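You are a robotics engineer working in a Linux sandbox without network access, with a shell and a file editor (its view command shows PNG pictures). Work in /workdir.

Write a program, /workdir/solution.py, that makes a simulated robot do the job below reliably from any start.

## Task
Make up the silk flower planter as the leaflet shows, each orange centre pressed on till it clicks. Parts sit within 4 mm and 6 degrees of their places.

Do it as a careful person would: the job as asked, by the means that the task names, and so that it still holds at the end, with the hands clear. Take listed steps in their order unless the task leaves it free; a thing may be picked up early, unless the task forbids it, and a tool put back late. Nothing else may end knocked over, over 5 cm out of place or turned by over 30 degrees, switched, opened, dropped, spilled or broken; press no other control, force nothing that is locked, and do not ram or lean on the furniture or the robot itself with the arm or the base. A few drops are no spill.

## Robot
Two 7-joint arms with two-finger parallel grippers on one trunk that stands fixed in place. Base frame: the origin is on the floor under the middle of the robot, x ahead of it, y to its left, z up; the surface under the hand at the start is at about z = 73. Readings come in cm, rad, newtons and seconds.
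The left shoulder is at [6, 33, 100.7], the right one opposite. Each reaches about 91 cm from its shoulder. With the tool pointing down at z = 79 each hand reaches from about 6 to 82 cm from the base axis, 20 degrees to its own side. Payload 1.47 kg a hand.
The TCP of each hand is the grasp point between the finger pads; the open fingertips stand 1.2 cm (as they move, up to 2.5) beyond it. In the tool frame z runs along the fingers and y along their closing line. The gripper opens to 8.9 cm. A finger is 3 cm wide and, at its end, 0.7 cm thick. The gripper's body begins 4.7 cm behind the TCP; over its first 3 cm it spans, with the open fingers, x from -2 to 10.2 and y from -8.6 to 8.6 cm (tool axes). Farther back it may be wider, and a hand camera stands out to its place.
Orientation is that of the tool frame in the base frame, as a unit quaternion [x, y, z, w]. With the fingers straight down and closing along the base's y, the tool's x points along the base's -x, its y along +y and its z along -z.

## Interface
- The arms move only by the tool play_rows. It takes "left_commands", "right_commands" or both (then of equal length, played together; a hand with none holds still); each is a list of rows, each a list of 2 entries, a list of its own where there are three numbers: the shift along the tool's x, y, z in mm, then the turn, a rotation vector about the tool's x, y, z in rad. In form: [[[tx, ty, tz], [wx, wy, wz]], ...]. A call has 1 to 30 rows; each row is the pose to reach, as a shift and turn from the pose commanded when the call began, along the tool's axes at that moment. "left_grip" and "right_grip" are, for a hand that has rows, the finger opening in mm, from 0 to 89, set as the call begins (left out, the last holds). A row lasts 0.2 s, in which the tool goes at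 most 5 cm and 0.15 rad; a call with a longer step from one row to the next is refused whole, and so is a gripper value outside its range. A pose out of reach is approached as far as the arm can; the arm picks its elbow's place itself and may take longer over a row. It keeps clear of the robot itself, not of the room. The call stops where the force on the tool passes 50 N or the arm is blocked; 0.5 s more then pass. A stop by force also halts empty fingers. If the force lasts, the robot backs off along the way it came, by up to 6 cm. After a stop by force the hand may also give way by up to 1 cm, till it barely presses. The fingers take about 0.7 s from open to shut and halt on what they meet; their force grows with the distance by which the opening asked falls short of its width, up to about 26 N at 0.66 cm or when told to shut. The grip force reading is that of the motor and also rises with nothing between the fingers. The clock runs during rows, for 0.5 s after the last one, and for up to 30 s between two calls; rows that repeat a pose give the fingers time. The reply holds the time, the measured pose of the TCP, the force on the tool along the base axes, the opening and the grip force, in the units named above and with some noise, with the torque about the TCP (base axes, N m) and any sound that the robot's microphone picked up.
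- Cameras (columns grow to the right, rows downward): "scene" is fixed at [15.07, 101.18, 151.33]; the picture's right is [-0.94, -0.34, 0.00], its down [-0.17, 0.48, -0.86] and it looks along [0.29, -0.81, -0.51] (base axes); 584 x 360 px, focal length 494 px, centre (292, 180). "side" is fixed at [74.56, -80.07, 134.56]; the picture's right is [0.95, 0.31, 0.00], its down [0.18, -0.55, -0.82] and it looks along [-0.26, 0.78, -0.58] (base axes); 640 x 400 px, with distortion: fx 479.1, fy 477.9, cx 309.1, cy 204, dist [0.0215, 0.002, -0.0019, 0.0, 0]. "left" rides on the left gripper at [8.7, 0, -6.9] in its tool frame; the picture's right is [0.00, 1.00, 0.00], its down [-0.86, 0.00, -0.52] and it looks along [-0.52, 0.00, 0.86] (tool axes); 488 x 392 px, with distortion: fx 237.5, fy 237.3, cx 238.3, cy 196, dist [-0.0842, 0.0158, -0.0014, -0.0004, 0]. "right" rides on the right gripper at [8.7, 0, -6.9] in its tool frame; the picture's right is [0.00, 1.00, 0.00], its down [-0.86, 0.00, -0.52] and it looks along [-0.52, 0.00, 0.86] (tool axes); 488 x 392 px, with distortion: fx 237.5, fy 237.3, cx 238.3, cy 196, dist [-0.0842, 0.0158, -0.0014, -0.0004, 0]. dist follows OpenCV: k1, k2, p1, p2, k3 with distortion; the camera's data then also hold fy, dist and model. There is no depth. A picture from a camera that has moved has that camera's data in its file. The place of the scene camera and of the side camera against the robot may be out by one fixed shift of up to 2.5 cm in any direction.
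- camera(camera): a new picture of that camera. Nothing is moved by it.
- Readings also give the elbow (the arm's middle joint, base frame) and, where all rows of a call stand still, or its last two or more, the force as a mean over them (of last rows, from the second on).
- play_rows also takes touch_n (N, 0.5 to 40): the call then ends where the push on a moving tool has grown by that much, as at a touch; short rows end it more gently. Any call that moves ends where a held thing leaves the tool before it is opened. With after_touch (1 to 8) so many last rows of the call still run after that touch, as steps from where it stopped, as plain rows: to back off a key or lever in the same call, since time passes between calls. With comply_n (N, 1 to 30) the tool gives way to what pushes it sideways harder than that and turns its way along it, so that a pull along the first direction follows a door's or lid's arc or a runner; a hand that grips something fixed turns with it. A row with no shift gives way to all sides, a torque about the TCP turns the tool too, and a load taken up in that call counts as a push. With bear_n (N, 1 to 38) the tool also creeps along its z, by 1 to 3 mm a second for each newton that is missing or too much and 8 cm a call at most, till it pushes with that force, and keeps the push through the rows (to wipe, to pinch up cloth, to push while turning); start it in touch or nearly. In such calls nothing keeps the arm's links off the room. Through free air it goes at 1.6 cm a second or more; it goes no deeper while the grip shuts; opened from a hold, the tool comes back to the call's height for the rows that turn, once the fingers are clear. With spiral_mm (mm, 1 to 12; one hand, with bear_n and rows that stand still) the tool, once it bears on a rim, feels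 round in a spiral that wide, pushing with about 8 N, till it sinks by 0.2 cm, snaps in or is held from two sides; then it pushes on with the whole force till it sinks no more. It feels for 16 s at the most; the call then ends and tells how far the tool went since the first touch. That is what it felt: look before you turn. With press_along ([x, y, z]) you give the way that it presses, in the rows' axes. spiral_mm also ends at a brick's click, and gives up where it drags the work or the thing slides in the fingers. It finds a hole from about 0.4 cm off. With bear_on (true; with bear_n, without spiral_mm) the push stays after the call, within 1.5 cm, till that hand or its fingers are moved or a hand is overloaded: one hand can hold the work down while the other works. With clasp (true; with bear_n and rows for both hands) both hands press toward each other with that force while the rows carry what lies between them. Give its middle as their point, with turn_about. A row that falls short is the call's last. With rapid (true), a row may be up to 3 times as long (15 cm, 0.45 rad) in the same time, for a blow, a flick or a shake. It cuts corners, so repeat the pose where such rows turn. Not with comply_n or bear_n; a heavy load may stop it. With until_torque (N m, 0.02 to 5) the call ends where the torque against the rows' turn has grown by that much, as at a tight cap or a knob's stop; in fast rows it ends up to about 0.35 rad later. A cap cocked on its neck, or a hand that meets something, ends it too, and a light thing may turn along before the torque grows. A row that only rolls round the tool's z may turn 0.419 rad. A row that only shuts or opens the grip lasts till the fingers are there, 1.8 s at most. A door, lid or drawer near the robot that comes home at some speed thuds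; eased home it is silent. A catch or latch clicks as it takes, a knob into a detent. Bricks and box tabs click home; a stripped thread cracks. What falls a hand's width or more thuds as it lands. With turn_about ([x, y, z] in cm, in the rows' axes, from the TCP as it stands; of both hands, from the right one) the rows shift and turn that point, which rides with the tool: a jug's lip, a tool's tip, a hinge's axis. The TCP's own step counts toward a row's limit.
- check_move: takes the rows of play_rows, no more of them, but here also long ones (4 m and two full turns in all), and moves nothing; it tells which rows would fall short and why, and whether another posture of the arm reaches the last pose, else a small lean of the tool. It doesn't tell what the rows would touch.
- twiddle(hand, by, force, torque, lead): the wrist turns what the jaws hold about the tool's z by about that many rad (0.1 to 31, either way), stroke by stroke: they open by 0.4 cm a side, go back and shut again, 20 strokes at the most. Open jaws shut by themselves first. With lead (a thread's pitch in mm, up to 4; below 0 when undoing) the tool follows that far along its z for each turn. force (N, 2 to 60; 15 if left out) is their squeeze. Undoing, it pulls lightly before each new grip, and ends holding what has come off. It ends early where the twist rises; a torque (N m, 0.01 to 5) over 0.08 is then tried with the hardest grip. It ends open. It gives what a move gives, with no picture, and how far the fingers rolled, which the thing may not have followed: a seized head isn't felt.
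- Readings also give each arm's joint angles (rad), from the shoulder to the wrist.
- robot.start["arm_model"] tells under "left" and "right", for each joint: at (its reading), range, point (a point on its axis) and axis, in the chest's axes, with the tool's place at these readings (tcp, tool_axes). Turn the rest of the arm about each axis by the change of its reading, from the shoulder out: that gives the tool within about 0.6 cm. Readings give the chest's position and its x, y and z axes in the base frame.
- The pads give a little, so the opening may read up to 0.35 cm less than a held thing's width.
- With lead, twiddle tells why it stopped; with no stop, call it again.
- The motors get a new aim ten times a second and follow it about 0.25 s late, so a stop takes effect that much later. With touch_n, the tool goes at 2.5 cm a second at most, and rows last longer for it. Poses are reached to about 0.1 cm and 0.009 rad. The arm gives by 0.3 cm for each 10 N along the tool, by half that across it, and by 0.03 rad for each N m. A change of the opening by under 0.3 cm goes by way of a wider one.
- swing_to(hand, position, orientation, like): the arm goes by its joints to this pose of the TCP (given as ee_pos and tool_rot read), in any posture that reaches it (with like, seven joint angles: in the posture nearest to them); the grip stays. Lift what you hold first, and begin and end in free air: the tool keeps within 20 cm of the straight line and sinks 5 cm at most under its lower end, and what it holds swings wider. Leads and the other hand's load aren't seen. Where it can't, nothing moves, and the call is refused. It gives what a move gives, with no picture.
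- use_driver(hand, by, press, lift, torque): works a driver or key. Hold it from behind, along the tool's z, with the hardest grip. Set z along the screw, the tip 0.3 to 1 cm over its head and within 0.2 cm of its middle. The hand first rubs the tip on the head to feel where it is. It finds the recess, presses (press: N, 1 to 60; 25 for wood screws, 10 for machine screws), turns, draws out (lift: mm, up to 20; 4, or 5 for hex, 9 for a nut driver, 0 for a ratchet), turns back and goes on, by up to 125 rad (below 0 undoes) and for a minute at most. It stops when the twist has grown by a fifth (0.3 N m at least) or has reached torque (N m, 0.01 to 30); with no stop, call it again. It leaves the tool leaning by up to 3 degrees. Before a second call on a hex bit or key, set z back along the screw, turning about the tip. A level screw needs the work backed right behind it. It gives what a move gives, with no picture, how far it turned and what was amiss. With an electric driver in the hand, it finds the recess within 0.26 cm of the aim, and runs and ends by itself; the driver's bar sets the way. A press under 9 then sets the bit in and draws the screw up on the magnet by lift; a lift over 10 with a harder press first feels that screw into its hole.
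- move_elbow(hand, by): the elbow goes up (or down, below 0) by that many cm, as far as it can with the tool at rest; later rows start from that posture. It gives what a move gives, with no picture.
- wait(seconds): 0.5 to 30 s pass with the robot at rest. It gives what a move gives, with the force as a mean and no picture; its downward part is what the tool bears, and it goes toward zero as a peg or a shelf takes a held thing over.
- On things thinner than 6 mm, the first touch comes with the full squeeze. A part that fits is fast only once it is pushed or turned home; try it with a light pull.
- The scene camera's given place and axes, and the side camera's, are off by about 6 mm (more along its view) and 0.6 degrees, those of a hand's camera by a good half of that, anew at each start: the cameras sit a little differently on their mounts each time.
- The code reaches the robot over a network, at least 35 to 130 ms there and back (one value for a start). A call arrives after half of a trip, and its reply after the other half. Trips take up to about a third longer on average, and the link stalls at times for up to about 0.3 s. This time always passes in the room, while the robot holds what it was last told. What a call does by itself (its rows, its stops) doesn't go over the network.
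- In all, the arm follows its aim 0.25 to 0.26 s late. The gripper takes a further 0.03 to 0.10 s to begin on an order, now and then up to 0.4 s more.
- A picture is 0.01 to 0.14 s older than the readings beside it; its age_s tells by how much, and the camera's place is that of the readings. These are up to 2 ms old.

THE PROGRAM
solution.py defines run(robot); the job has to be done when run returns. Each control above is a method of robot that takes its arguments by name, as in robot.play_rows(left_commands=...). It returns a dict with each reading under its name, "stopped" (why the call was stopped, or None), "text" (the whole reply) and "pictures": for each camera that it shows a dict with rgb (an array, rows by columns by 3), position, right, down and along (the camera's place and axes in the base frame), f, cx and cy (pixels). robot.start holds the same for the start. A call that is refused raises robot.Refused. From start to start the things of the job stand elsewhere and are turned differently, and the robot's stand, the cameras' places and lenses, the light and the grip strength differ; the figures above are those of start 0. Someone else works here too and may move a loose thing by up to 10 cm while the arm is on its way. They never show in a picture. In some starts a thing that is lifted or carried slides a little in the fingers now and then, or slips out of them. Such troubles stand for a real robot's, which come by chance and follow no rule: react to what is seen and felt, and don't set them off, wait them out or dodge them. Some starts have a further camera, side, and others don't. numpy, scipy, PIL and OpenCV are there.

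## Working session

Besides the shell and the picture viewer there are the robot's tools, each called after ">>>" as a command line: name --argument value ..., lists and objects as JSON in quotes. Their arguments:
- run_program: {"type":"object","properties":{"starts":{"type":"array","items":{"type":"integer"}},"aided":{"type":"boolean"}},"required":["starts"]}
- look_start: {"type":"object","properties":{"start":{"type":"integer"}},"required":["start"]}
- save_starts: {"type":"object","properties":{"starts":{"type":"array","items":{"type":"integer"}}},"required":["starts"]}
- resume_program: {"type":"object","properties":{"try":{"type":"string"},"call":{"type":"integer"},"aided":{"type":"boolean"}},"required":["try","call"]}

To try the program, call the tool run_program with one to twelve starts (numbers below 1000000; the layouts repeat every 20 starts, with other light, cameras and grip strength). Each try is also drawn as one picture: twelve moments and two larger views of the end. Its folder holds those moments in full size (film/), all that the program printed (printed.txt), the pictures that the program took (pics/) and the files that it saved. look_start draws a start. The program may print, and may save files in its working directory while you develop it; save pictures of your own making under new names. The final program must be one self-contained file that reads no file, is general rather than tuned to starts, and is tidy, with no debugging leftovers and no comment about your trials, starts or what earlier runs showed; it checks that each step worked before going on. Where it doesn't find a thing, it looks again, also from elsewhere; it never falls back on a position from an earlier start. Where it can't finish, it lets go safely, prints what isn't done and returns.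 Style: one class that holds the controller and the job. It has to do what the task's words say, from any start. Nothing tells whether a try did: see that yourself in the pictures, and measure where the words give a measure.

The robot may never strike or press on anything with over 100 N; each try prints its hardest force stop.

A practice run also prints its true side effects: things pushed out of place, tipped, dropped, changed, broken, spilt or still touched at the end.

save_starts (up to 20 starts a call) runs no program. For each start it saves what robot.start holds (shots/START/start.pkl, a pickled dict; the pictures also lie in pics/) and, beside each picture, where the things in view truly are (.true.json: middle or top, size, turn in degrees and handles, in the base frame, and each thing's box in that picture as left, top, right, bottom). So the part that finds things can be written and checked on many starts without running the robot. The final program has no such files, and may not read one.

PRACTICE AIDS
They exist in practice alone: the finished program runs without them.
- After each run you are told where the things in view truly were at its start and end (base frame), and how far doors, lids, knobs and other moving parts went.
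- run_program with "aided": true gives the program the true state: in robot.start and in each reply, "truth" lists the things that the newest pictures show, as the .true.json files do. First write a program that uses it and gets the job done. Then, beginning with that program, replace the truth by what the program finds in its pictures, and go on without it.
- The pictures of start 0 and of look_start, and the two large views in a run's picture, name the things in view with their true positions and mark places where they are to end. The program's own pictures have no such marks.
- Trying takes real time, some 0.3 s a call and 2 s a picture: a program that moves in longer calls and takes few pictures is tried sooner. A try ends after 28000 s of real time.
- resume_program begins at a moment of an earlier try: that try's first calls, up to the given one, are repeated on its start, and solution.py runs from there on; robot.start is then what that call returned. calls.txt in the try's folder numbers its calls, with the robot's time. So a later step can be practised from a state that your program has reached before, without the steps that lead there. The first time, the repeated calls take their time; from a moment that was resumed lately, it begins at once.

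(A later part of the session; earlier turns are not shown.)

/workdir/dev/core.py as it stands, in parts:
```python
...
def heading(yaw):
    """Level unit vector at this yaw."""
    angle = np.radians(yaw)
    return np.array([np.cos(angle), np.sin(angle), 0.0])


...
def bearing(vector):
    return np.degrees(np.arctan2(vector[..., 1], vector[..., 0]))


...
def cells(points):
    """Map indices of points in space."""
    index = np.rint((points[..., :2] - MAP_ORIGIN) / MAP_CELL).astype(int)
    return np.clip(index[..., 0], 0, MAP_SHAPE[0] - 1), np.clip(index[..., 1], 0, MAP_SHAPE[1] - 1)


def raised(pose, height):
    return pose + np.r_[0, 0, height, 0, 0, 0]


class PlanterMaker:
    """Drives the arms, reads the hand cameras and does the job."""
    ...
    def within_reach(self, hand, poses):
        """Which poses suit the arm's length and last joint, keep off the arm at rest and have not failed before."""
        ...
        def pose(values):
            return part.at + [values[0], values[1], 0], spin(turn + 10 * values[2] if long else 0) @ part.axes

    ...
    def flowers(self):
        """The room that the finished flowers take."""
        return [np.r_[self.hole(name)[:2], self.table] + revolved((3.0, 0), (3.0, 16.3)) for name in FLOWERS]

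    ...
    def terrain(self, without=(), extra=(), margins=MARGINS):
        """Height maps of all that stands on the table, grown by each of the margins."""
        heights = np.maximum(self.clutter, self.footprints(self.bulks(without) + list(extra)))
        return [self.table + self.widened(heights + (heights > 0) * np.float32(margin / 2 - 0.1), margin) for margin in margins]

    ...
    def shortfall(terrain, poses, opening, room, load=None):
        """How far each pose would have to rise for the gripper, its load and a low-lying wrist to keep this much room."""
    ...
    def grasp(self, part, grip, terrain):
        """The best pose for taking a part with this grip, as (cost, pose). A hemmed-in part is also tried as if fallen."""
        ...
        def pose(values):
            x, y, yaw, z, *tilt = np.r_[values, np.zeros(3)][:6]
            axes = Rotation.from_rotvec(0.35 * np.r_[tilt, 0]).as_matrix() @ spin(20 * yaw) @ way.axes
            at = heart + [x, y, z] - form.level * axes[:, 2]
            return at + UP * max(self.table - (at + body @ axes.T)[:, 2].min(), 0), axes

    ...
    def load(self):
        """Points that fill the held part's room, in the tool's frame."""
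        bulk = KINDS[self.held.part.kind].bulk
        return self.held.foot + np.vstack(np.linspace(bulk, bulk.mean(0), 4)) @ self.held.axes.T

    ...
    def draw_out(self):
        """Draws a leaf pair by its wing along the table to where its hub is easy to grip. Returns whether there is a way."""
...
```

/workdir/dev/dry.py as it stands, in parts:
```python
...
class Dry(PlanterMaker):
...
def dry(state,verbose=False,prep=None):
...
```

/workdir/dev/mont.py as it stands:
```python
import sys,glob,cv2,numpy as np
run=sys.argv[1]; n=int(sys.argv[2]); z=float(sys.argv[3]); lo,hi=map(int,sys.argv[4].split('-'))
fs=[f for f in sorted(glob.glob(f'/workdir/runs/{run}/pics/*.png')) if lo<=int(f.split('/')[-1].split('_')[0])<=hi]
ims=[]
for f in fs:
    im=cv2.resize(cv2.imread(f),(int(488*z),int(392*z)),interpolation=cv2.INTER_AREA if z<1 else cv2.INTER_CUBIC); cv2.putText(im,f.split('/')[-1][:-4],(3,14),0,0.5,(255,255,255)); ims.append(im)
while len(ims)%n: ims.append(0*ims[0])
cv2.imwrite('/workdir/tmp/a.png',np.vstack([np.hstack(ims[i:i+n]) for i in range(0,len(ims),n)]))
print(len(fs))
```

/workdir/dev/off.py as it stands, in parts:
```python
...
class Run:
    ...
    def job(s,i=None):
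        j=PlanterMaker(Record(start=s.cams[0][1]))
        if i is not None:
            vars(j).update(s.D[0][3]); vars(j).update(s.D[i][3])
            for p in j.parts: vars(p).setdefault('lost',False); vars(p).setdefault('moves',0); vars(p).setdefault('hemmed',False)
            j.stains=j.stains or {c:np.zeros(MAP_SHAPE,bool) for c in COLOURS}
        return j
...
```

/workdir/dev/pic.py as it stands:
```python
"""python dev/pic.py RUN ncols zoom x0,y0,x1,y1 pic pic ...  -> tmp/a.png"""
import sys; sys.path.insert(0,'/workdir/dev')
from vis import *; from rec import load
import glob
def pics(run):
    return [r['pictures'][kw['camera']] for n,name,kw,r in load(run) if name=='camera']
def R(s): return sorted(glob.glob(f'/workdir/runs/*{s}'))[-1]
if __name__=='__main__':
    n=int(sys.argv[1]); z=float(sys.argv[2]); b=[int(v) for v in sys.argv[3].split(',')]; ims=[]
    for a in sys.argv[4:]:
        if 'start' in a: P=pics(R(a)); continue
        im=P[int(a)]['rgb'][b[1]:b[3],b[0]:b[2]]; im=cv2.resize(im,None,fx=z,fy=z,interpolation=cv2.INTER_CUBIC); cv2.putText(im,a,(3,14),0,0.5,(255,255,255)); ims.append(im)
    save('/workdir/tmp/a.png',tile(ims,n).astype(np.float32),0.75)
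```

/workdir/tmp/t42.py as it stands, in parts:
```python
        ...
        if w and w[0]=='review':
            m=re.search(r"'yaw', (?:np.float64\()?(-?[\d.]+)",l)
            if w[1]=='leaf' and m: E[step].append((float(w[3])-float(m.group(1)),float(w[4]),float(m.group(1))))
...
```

```bash
cd /workdir && ls runs/041_start3009/pics | grep png | sed -n '88,127p' | tr '\n' ' '; python - <<'EOF'
import glob,subprocess
fs=sorted(glob.glob('/workdir/runs/041_start3009/pics/*.png'))
fs=[f for f in fs if not f.split('/')[-1].startswith('000')]
a,b=[int(fs[i].split('/')[-1][:3]) for i in (83,119)]
subprocess.run(['python','/workdir/dev/mont.py','041_start3009','6','0.54',f'{a}-{b}'])
EOF
```

```text
567_left.png 573_left.png 582_left.png 585_left.png 588_left.png 592_left.png 595_left.png 598_left.png 603_right.png 607_right.png 613_right.png 621_right.png 624_right.png 633_right.png 636_right.png 639_right.png 644_right.png 647_right.png 650_right.png 653_right.png 664_right.png 667_right.png 670_right.png 675_right.png 678_right.png 681_right.png 685_right.png 698_right.png 701_right.png 704_right.png 709_right.png 712_right.png 715_right.png 720_left.png 724_left.png 732_left.png 741_right.png 746_right.png 753_right.png 762_right.png 37
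```

View /workdir/tmp/a.png

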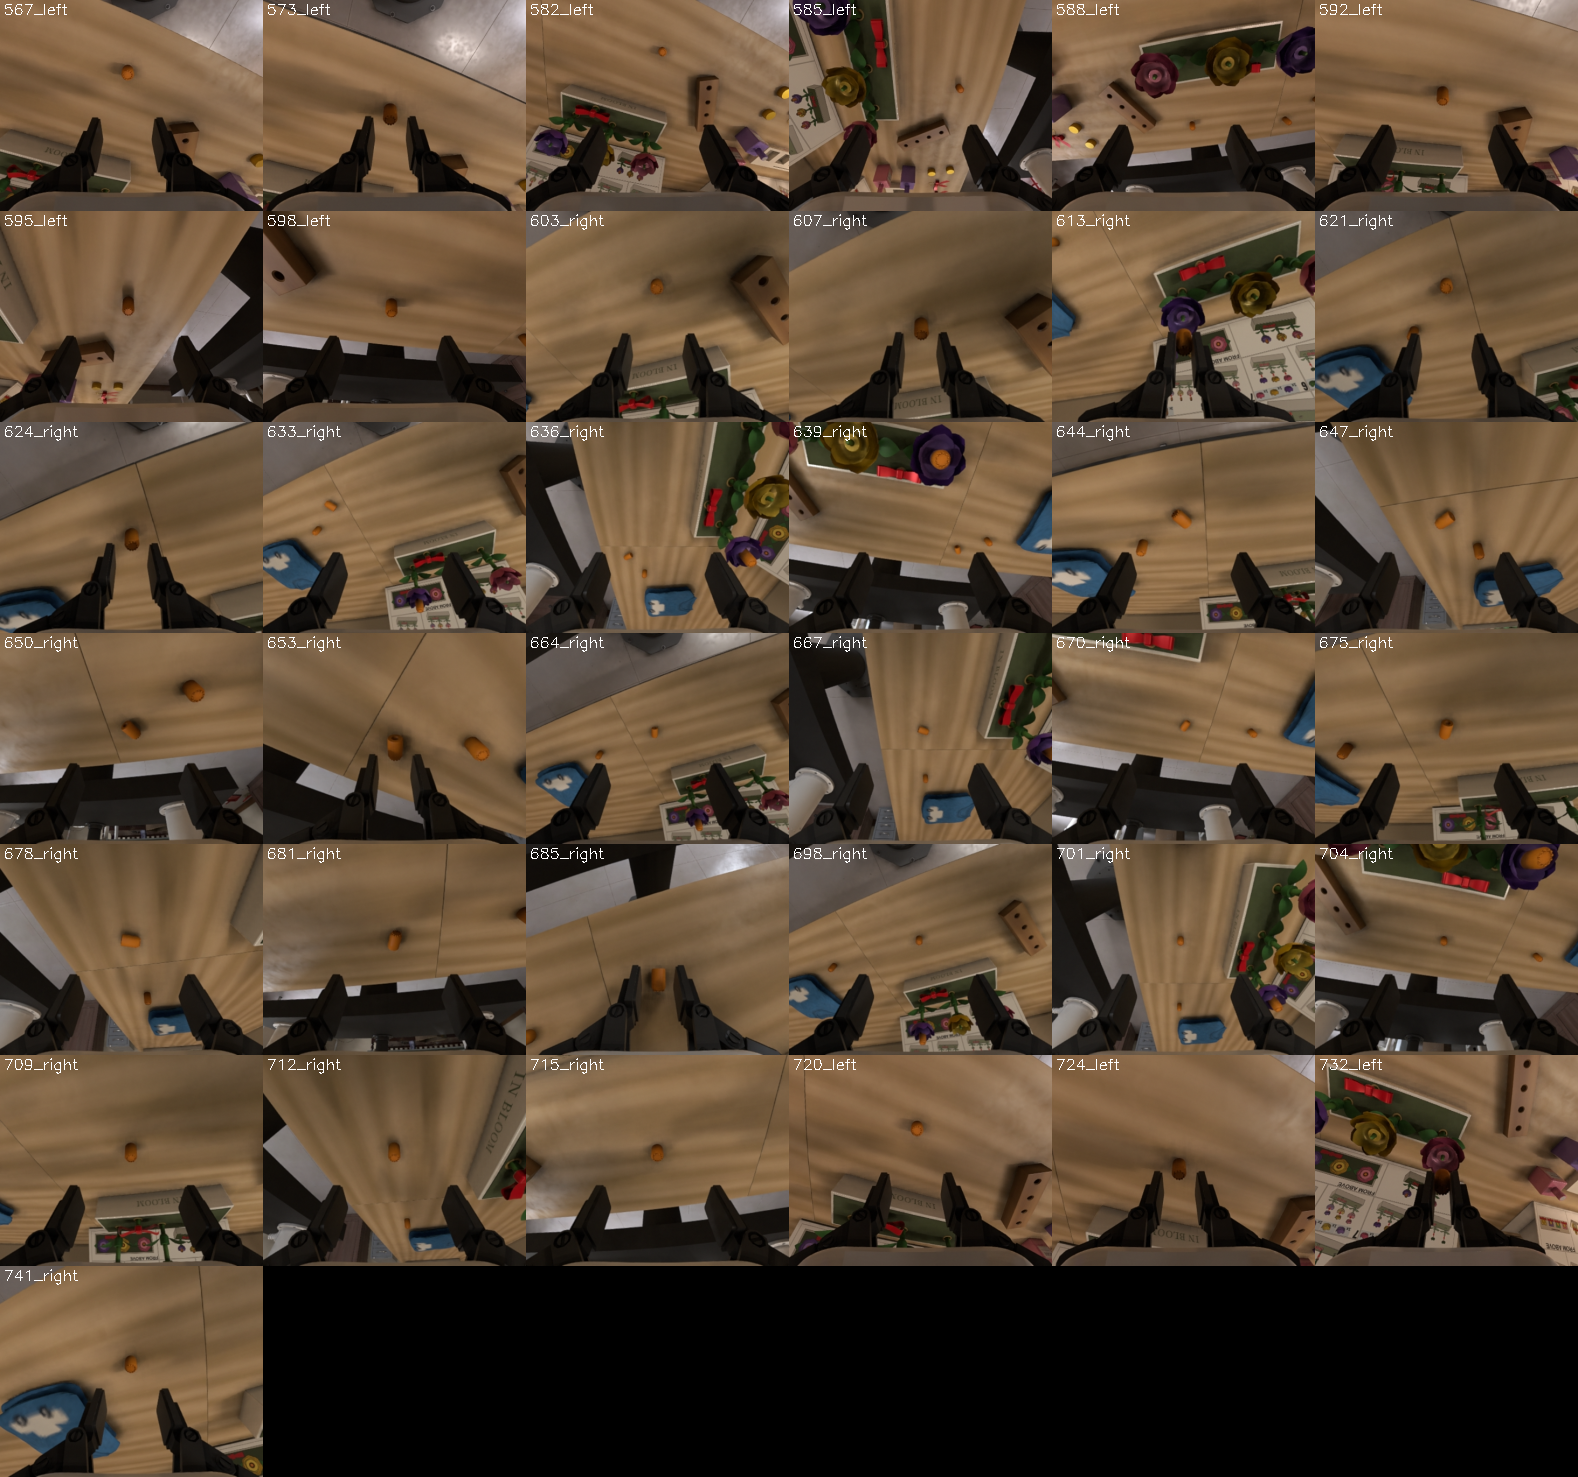

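```bash
cd /workdir && cat dev/rec.py | head -60; cat dev/off.py | head -40; cat dev/dry.py | head -80; grep -n "dump(" src/*.py | cut -c1-160; cat dev/patch.py
```

```text
"""development only: records calls and pictures"""
import cv2, pickle, time, numpy as np
class Rec:
    def __init__(s, robot):
        s.r=robot; s.start=robot.start; s.Refused=robot.Refused
        s.f=open('log.txt','w'); s.p=open('rec.pkl','wb'); s.n=0; s.t0=time.time(); s.npic=0; s.last_truth=None
    def log(s,*a):
        print(*a,file=s.f,flush=True)
    def __getattr__(s,name):
        fn=getattr(s.r,name)
        def call(**kw):
            r=fn(**kw); s.n+=1
            if name=='camera':
                s.log(f'  #{s.n} pic{s.npic} {kw["camera"]}'); s.npic+=1; s.last_truth=r.get('truth')
            elif name=='check_move':
                if 'every row' not in r['text']: s.log(f'  #{s.n} check',r['text'][:300])
            else:
                hs=[h for h in('left','right') if h+'_commands' in kw or kw.get('hand')==h]
                for h in hs:
                    o={k:v for k,v in kw.items() if 'commands' not in k}
                    s.log(f'  #{s.n} t{r["time"]:.0f} {name if name!="play_rows" else ""}{h[0]} n{len(kw.get(h+"_commands",[]))}',r[h+'_ee_pos'],'F',r[h+'_ft_force'],'w',r[h+'_grip_width'],o or '',(r['stopped'] or '').replace("the commanded pose now lies on the row's line, as far along as the tool got",'').replace('the force on the tool changed by as much as was asked','touch')[:160],r.get('heard',''))
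            o={k:v for k,v in r.items() if k!='text' or name=='check_move'}
            if o.get('pictures'): o['pictures']={k:{**p,'rgb':cv2.imencode('.jpg',p['rgb'],[cv2.IMWRITE_JPEG_QUALITY,99,cv2.IMWRITE_JPEG_SAMPLING_FACTOR,cv2.IMWRITE_JPEG_SAMPLING_FACTOR_444])[1]} for k,p in o['pictures'].items()}
            pickle.dump((s.n,name,kw,o),s.p); s.p.flush()
            return r
        return call
def load(run):
    out=[]
    with open(run+'/rec.pkl','rb') as f:
        while True:
            try:
                out.append(pickle.load(f))
                for p in (out[-1][3].get('pictures') or {}).values():
                    if p['rgb'].ndim<3: p['rgb']=cv2.imdecode(p['rgb'],1)
            except EOFError: return out
import sys; sys.path.insert(0,'/workdir/dev')
from pic import *
from core import *
import core,time
np.set_printoptions(suppress=True,precision=2,linewidth=200)
class Run:
    def __init__(s,name):
        s.dir=R(name); s.L=load(s.dir); s.cams=[]; last=next(r for n,nm,kw,r in s.L if 'left_ee_pos' in r)
        for n,nm,kw,r in s.L:
            if 'left_ee_pos' in r: last=r
            if nm=='camera': s.cams.append((kw['camera'],{**last,**r}))
        s.D=[]
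        try:
            with open(s.dir+'/dump.pkl','rb') as f:
                while True: s.D.append(pickle.load(f))
        except (EOFError,FileNotFoundError): pass
    def job(s,i=None):
        j=PlanterMaker(Record(start=s.cams[0][1]))
        if i is not None:
            vars(j).update(s.D[0][3]); vars(j).update(s.D[i][3])
            for p in j.parts: vars(p).setdefault('lost',False); vars(p).setdefault('moves',0); vars(p).setdefault('hemmed',False)
            j.stains=j.stains or {c:np.zeros(MAP_SHAPE,bool) for c in COLOURS}
        return j
    def view(s,j,k):
        h,r=s.cams[k]; keep=j.hand,j.reading; j.hand=h; j.reading=r; j.robot=Record(camera=lambda camera:r); v=j.photograph(); j.hand,j.reading=keep; v.rgb=np.exp(v.log)-6; return v
"""planner only: the job on a stored survey, with a robot that does as told"""
import sys; sys.path.insert(0,'/workdir/dev')
from off import *
class Dry(PlanterMaker):
    def tool(s,h): return s.pose[h][:3].copy(),tool_axes(s.pose[h][3:])
    def opening(s): return s.w[s.hand]
    def play(s,poses,opening=None,touch=None):
        s.pose[s.hand]=poses[-1]; s.maxs=max(s.maxs,s.stretch(s.hand,poses).max()); s.mins=min(s.mins,s.stretch(s.hand,poses).min())
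        if opening is not None: s.w[s.hand]=s.want if opening<getattr(s,'want',0) else opening
        return True
    def feasible(s,poses,then): s.rows(np.vstack([poses[::-(len(poses) // 24 + 1)][::-1], *then])); return True
    def photograph(s): return None
    def share(s,*a): return 0.5
    def slip(s,*a): return np.zeros(3)
    def measure(s,part,views,margin=0,turn=0): return Record(**{**vars(part),'overlap':0.9})
    def round_middle(s,v,g,*a): return g,0.1
    def pick(s,part,grip): s.want=grip.width; return super().pick(part,grip)
    def feel_in(s,pose,target): s.pose[s.hand]=pose; return True
    def survey(s): pass
    def planter_amiss(s,v): return False
    def swivelled(s): return False
    def swing_home(s): s.pose[s.hand]=REST[s.hand].copy()
    def locate(s,part):
        part.lost=False
def dry(state,verbose=False,prep=None):
    j=Dry.__new__(Dry); vars(j).update(state); j.w={h:8.9 for h in SIDE}; j.pose={h:REST[h].copy() for h in SIDE}; j.maxs=0; j.mins=99; j.heard=''
    j.robot=Record(Refused=KeyboardInterrupt); j.shunned={h:[] for h in SIDE}; j.held=None
    for p in j.parts: p.lost=False; p.moves=0; p.hemmed=False
    if prep: prep(j)
    out=[]
    def lg(*a):
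        if verbose: print(*a)
        if a[0]=='PLAN': out.append(f'{a[1][:3]}:{a[4][0]}{a[5]}{"T" if a[6]==90 else "W%d"%a[6] if a[6] else ""}{"" if a[2] else "*"}')
        if 'NO WAY' in a[0] or 'MISHAP' in a[0]: out.append(' '.join(map(str,a)))
    core.log=lg; core.truth=lambda *a:None; core.dump=lambda *a,**k:None
    t=time.time(); j.make_up(); print('  ',' '.join(out),round(time.time()-t),'s',round(j.mins),round(j.maxs,1))
if __name__=='__main__':
    runs=sorted(glob.glob('/workdir/runs/'+sys.argv[1]+'*'))
    for run in runs[int(sys.argv[2])::2]:
        try: state=pickle.load(open(run+'/job.pkl','rb'))
        except FileNotFoundError:
            r=Run(run[14:])
            if not r.D: continue
            state=vars(r.job(0))
        print(run[14:],end=' '); dry(state,len(sys.argv)>3); sys.stdout.flush()
src/f_find.py:115:                dump('examine', job=self, part=part, blob=blob, n=len(close))  #D
src/g_hand.py:334:        dump('hover', part=held.part, job=self)  #D
src/g_hand.py:358:        dump('after', part=held.part, job=self)  #D
src/h_job.py:46:                    dump('survey', job=self)  #D
import glob
class P:
    def __init__(s): s.T={f.split('/')[-1][0]:[f,open(f).read()] for f in glob.glob('/workdir/src/?_*.py')}
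    def sub(s,old,new):
        hits=[k for k,(f,t) in s.T.items() for _ in range(t.count(old))]
        assert len(hits)==1,(hits,old[:120])
        s.T[hits[0]][1]=s.T[hits[0]][1].replace(old,new)
    def fn(s,name,new):
        """replaces a whole method (with its decorator) by new text"""
        import re
        pat=re.compile(r'(    @staticmethod\n)?    def '+name+r'\(.*?\n(?=\n    def |\n    @|\n    # -|\n\ndef |\n?\Z)',re.S)
        hits=[(k,m) for k,(f,t) in s.T.items() for m in pat.finditer(t)]
        assert len(hits)==1,(name,len(hits))
        k,m=hits[0]; t=s.T[k][1]; new=new.strip('\n')
        s.T[k][1]=t[:m.start()]+new+'\n'+t[m.end():] if new else t[:m.start()-1]+t[m.end():]
    def save(s):
        for f,t in s.T.values(): open(f,'w').write(t)
        import subprocess; print(subprocess.run(['python','/workdir/build.py'],capture_output=True,text=True))
```

```bash
cd /workdir && cat > tmp/u1.py <<'EOF'
import sys; sys.path.insert(0,'/workdir/dev')
from dry import *
import copy
def options(self):
    part, start = self.held.part, raised(self.pose[self.hand], 0.2)
    now, later = self.terrain(), self.terrain(extra=self.flowers())
    grips = [grip for grip in self.grips(part.kind) if not grip.wing]
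    print('part',part.at,bearing(part.axes[:,0]),'start',self.hand,start)
    for distance, yaw in product((2.5,4, 6, 8, 11, 14), range(0, 360, 15)):
        shift = distance * heading(yaw)
        way = np.linspace(start, start + np.r_[shift, 0, 0, 0], int(2 * distance) + 1)[2:]
        there = Record(**{**vars(part), "at": part.at + shift})
        a,b,c=self.bare[cells(there.at)], self.within_reach(self.hand, raised(way, 2.0)).all(), self.shortfall(now, way, self.held.width + 0.8, 0, self.load()).max()
        if a and b and c<=0:
            cs=[(round(self.grasp(there, g, later)[0],1),g.hand[0],g.pitch,g.turn) for g in grips]
            print('   ',distance,yaw,sorted(cs)[:3])
        elif distance in (4,8): print('      no',distance,yaw,a,b,round(c,1))
    raise SystemExit
Dry.draw_out=options
name=sys.argv[1]
r=Run(name); st=vars(r.job(0))
def prep(j):
    for p in j.parts:
        p.doubts=0
        if '1790' in name and p.kind=='leaf' and p.at[0]>74: p.at=np.array([84.8,20.5,p.at[2]])
    if '1790' in name:
        for p in list(j.parts):
            if p.kind=='leaf' and p.at[0]<74: p.at=np.array([45,30+p.at[1]-17,p.at[2]])*[1,1,1] if False else p.at
        st['skip']=1
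if '1790' in name:
    o=options
    def opt(self):
        if self.held.part.at[0]>80: return o(self)
        return PlanterMaker.draw_out(self)
    Dry.draw_out=opt
dry(st,False,prep)
EOF
(timeout 550 python tmp/u1.py 030_start1790 > tmp/o0.txt 2>&1 & timeout 550 python tmp/u1.py 030_start1806 > tmp/o1.txt 2>&1; wait); cat tmp/o0.txt | sed 's/np.float64//g' | cut -c1-150; cat tmp/o1.txt | sed 's/np.float64//g'| cut -c1-150; nproc
```

```text
part [84.8  20.5  72.92] 177.96269317791692 start left [ 81.15  21.51  75.96 139.96 -54.     0.  ]
    2.5 120 [((inf), 'l', -31, 0), (inf, 'l', -31, 90), ((inf), 'l', -24, 0)]
    2.5 135 [((inf), 'l', -31, 0), (inf, 'l', -31, 90), ((inf), 'l', -24, 0)]
      no 4 0 True True 12.1
      no 4 15 True True 18.1
      no 4 30 True True 18.1
      no 4 45 True True 17.2
      no 4 60 True True 22.0
      no 4 75 True True 23.9
      no 4 90 True True 23.9
      no 4 105 True True 23.9
      no 4 120 True True 9.2
      no 4 135 True True 0.1
      no 4 150 True True 3.2
      no 4 165 True True 4.6
      no 4 180 True True 4.6
      no 4 195 True True 4.2
      no 4 210 True True 10.7
      no 4 225 True True 16.8
      no 4 240 True True 16.5
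      no 4 255 True True 19.7
      no 4 270 True True 21.7
      no 4 285 True True 23.0
      no 4 300 True True 23.3
      no 4 315 True True 23.7
      no 4 330 True True 23.2
      no 4 345 True True 10.2
      no 8 0 True True 16.7
      no 8 15 True True 20.0
      no 8 30 True True 24.0
      no 8 45 True True 25.7
      no 8 60 True True 25.7
      no 8 75 True True 25.7
      no 8 90 True True 25.6
      no 8 105 True True 25.3
      no 8 120 True True 25.1
      no 8 135 True True 24.8
      no 8 150 True True 6.7
      no 8 165 True True 8.3
      no 8 180 True True 8.3
      no 8 195 True True 7.4
      no 8 210 True True 20.3
      no 8 225 False True 24.8
      no 8 240 False True 26.8
      no 8 255 False True 27.8
      no 8 270 False True 27.5
      no 8 285 False True 27.2
      no 8 300 False True 27.8
      no 8 315 False True 26.7
      no 8 330 True True 24.9
      no 8 345 True True 22.0
part [64.75 25.47 72.99] 90.50744848734729 start left [ 65.    29.09  76.18  78.51 -45.     0.  ]
    2.5 60 [((9.8), 'l', -31, 0), ((11.0), 'l', 31, 0), ((inf), 'l', -31, 90)]
    2.5 75 [((7.6), 'l', 0, 90), ((8.0), 'l', -16, 0), ((8.5), 'l', 31, 0)]
    2.5 90 [((5.5), 'l', -16, 0), ((6.5), 'l', -24, 0), ((6.7), 'l', 16, 0)]
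    2.5 135 [((8.1), 'l', -24, 90), ((8.9), 'l', -31, 90), ((9.6), 'l', -16, 90)]
    2.5 240 [((7.1), 'l', 24, 90), ((8.1), 'l', -24, 90), ((11.4), 'l', -31, 90)]
    2.5 255 [((7.1), 'l', 24, 90), ((8.9), 'l', -31, 90), ((10.6), 'l', -24, 90)]
      no 4 0 True True 6.3
      no 4 15 True True 5.8
      no 4 30 True True 5.3
      no 4 45 True True 3.3
      no 4 60 True True 1.6
    4 75 [((4.0), 'l', 0, 0), ((4.5), 'l', -16, 0), ((5.5), 'l', -24, 0)]
      no 4 90 True True 3.0
      no 4 105 True True 4.0
      no 4 120 True True 4.0
      no 4 135 True True 4.7
      no 4 150 True True 5.4
      no 4 165 True True 3.0
      no 4 180 True True 2.3
      no 4 195 True True 2.3
      no 4 210 True True 2.3
      no 4 225 True True 2.1
      no 4 240 True True 2.1
      no 4 255 True True 2.4
      no 4 270 True True 4.4
      no 4 285 True True 6.8
      no 4 300 True True 7.8
      no 4 315 True True 8.3
      no 4 330 True True 7.0
      no 4 345 True True 5.8
      no 8 0 True False 14.3
      no 8 15 True False 13.8
      no 8 30 True False 10.0
      no 8 45 True True 8.6
      no 8 60 True True 5.6
      no 8 75 True True 4.0
      no 8 90 True True 7.6
      no 8 105 True True 10.3
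      no 8 120 True True 10.0
      no 8 135 True True 11.0
      no 8 150 True True 10.0
      no 8 165 True True 8.0
      no 8 180 True True 5.5
      no 8 195 True True 2.3
      no 8 210 True True 2.3
      no 8 225 True True 4.6
      no 8 240 True True 2.1
      no 8 255 True True 4.5
      no 8 270 True True 8.0
      no 8 285 True True 12.0
      no 8 300 False True 16.0
      no 8 315 False True 18.0
      no 8 330 False True 18.4
      no 8 345 False True 15.8
2
```

```bash
cd /workdir && cat > solution.py <<'EOF'
def run(robot):
    for k in range(5):
        t = robot.camera(camera="left").get("truth")
        r = robot.wait(seconds=3)
        print(r["time"], r["left_grip_width"], r["left_gripper_force"], r.get("heard"), [(x["centre"], x["yaw"], x["tilt"]) for x in t if "leaf" in x["name"] and x["centre"][0] > 65])
EOF
```

```text
(no output)
```

>>> resume_program --try "041_start3030" --call 297 --aided true

```text
start 3030: the program ran to its end; ended at 512 s after 10 calls; force stops 0; side effects: flo leaves2 is still touched; picture: runs/044_start3030/film.png
truly, at the start (base frame, cm): flower planter middle [59.4, -8.8, 75.4], turned -91.0 degrees; flower stem middle [57.4, 9.0, 80.0], turned -90.0 degrees; leaf pair middle [46.3, 18.1, 73.7], turned 108.0 degrees; flower calyx middle [37.8, 18.1, 73.5], turned 73.0 degrees; large pink petal cup middle [64.6, -29.2, 74.0], turned -150.0 degrees; small pink petal cup middle [37.8, -36.2, 74.0], turned -112.0 degrees; flower stem middle [61.2, 9.0, 80.0], turned -90.0 degrees; leaf pair middle [56.0, 16.6, 73.7], turned 10.0 degrees; flower calyx middle [38.9, 10.4, 73.5], turned 134.0 degrees; large yellow petal cup middle [80.6, -33.2, 74.0], turned 59.0 degrees; small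 yellow petal cup middle [48.6, -5.0, 74.0], turned 89.0 degrees; flower stem middle [65.0, 9.0, 80.0], turned -90.0 degrees; leaf pair middle [76.4, 20.3, 73.7], turned -2.0 degrees; flower calyx middle [48.9, -17.2, 73.5], turned -83.0 degrees; large purple petal cup middle [47.2, -25.2, 74.0], turned 98.0 degrees; small purple petal cup middle [56.3, -26.2, 74.0], turned 30.0 degrees
truly, at the end (base frame, cm): flower planter middle [59.4, -8.8, 75.4], turned -91.0 degrees; flower stem middle [60.4, 0.0, 81.0], turned -110.0 degrees; leaf pair middle [60.3, -8.9, 80.8], turned 89.0 degrees; flower calyx middle [37.8, 18.1, 73.5], turned 73.0 degrees; large pink petal cup middle [64.6, -29.2, 74.0], turned -150.0 degrees; small pink petal cup middle [37.8, -36.2, 74.0], turned -112.0 degrees; flower stem middle [60.3, -8.8, 81.0], turned -120.0 degrees; leaf pair middle [60.0, -17.7, 80.8], turned -92.0 degrees; flower calyx middle [38.9, 10.4, 73.5], turned 134.0 degrees; large yellow petal cup middle [80.6, -33.2, 74.0], turned 59.0 degrees; flower stem middle [60.0, -17.6, 81.0], turned -130.0 degrees; leaf pair middle [84.8, 20.5, 76.8], turned -1.0 degrees; flower calyx middle [48.9, -17.2, 73.5], turned -83.0 degrees; large purple petal cup middle [47.2, -25.2, 74.0], turned 98.0 degrees; small purple petal cup middle [56.3, -26.2, 74.0], turned 30.0 degrees; bow pick middle [56.7, -13.2, 77.5], turned -91.0 degrees
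497.1 2.5 10.3 None [([84.8, 20.5, 76.8], -1.0, 1)]
500.8 2.5 10.1 None [([84.8, 20.5, 76.8], -1.0, 1)]
504.5 2.5 9.6 None [([84.8, 20.5, 76.8], -1.0, 1)]
508.2 2.5 10.0 None [([84.8, 20.5, 76.8], -1.0, 1)]
512.0 2.5 9.8 None [([84.8, 20.5, 76.8], -1.0, 1)]
```

```bash
cd /workdir && cp tmp/final_v9.py solution.py && ls runs/044_start3030/pics && python dev/mont.py 044_start3030 3 1.05 0-999
```

```text
341_left.json
341_left.png
343_left.json
343_left.png
345_left.json
345_left.png
347_left.json
347_left.png
349_left.json
349_left.png
5
```

View /workdir/tmp/a.png

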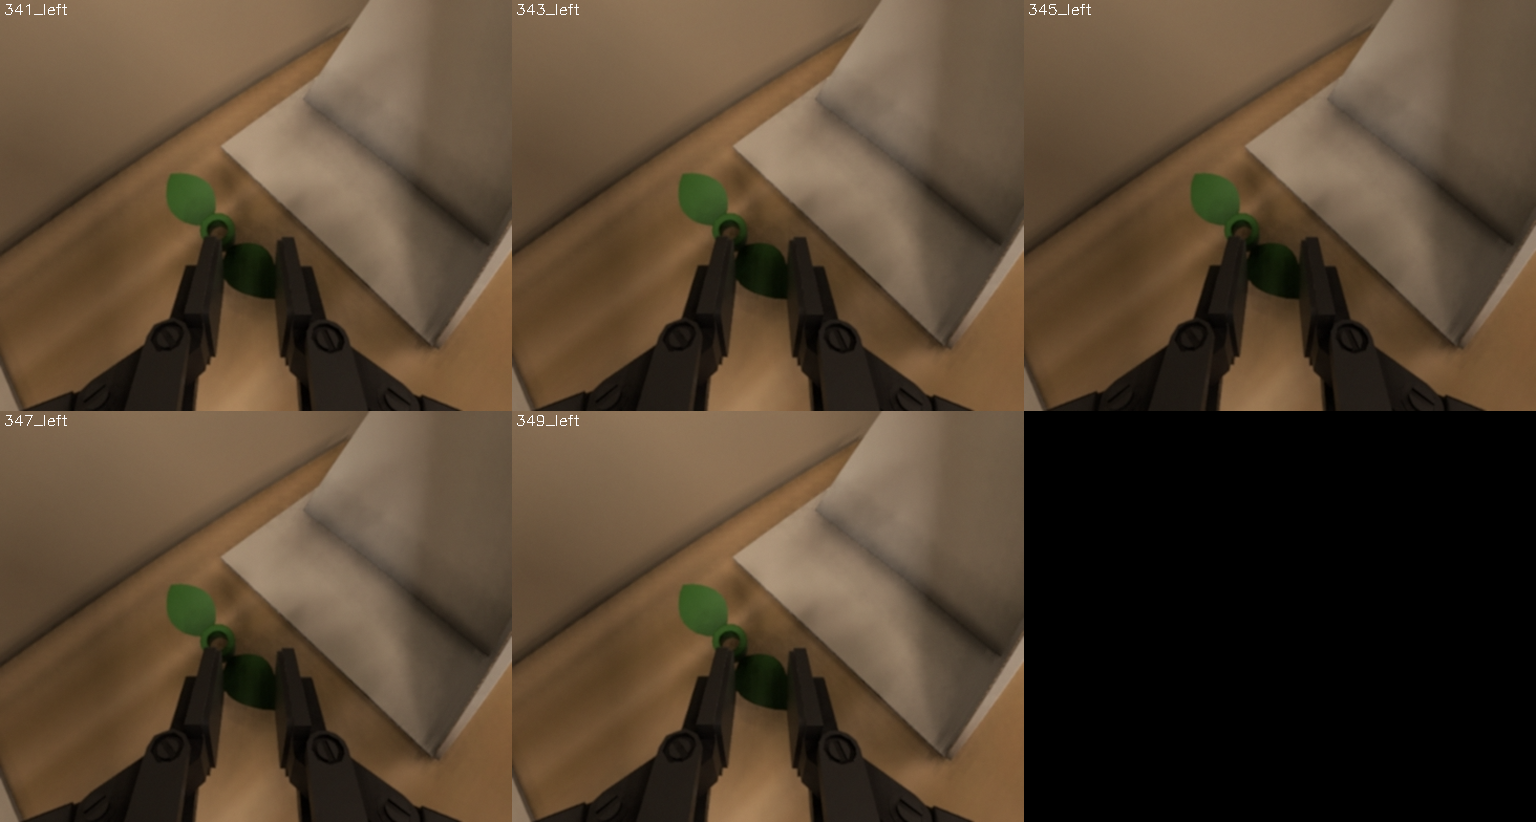

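```bash
cd /workdir && cmp solution.py tmp/final_v9.py && cmp solution.py runs/041_start3009/solution.py && echo "final v9 in place"
```

```text
final v9 in place
```

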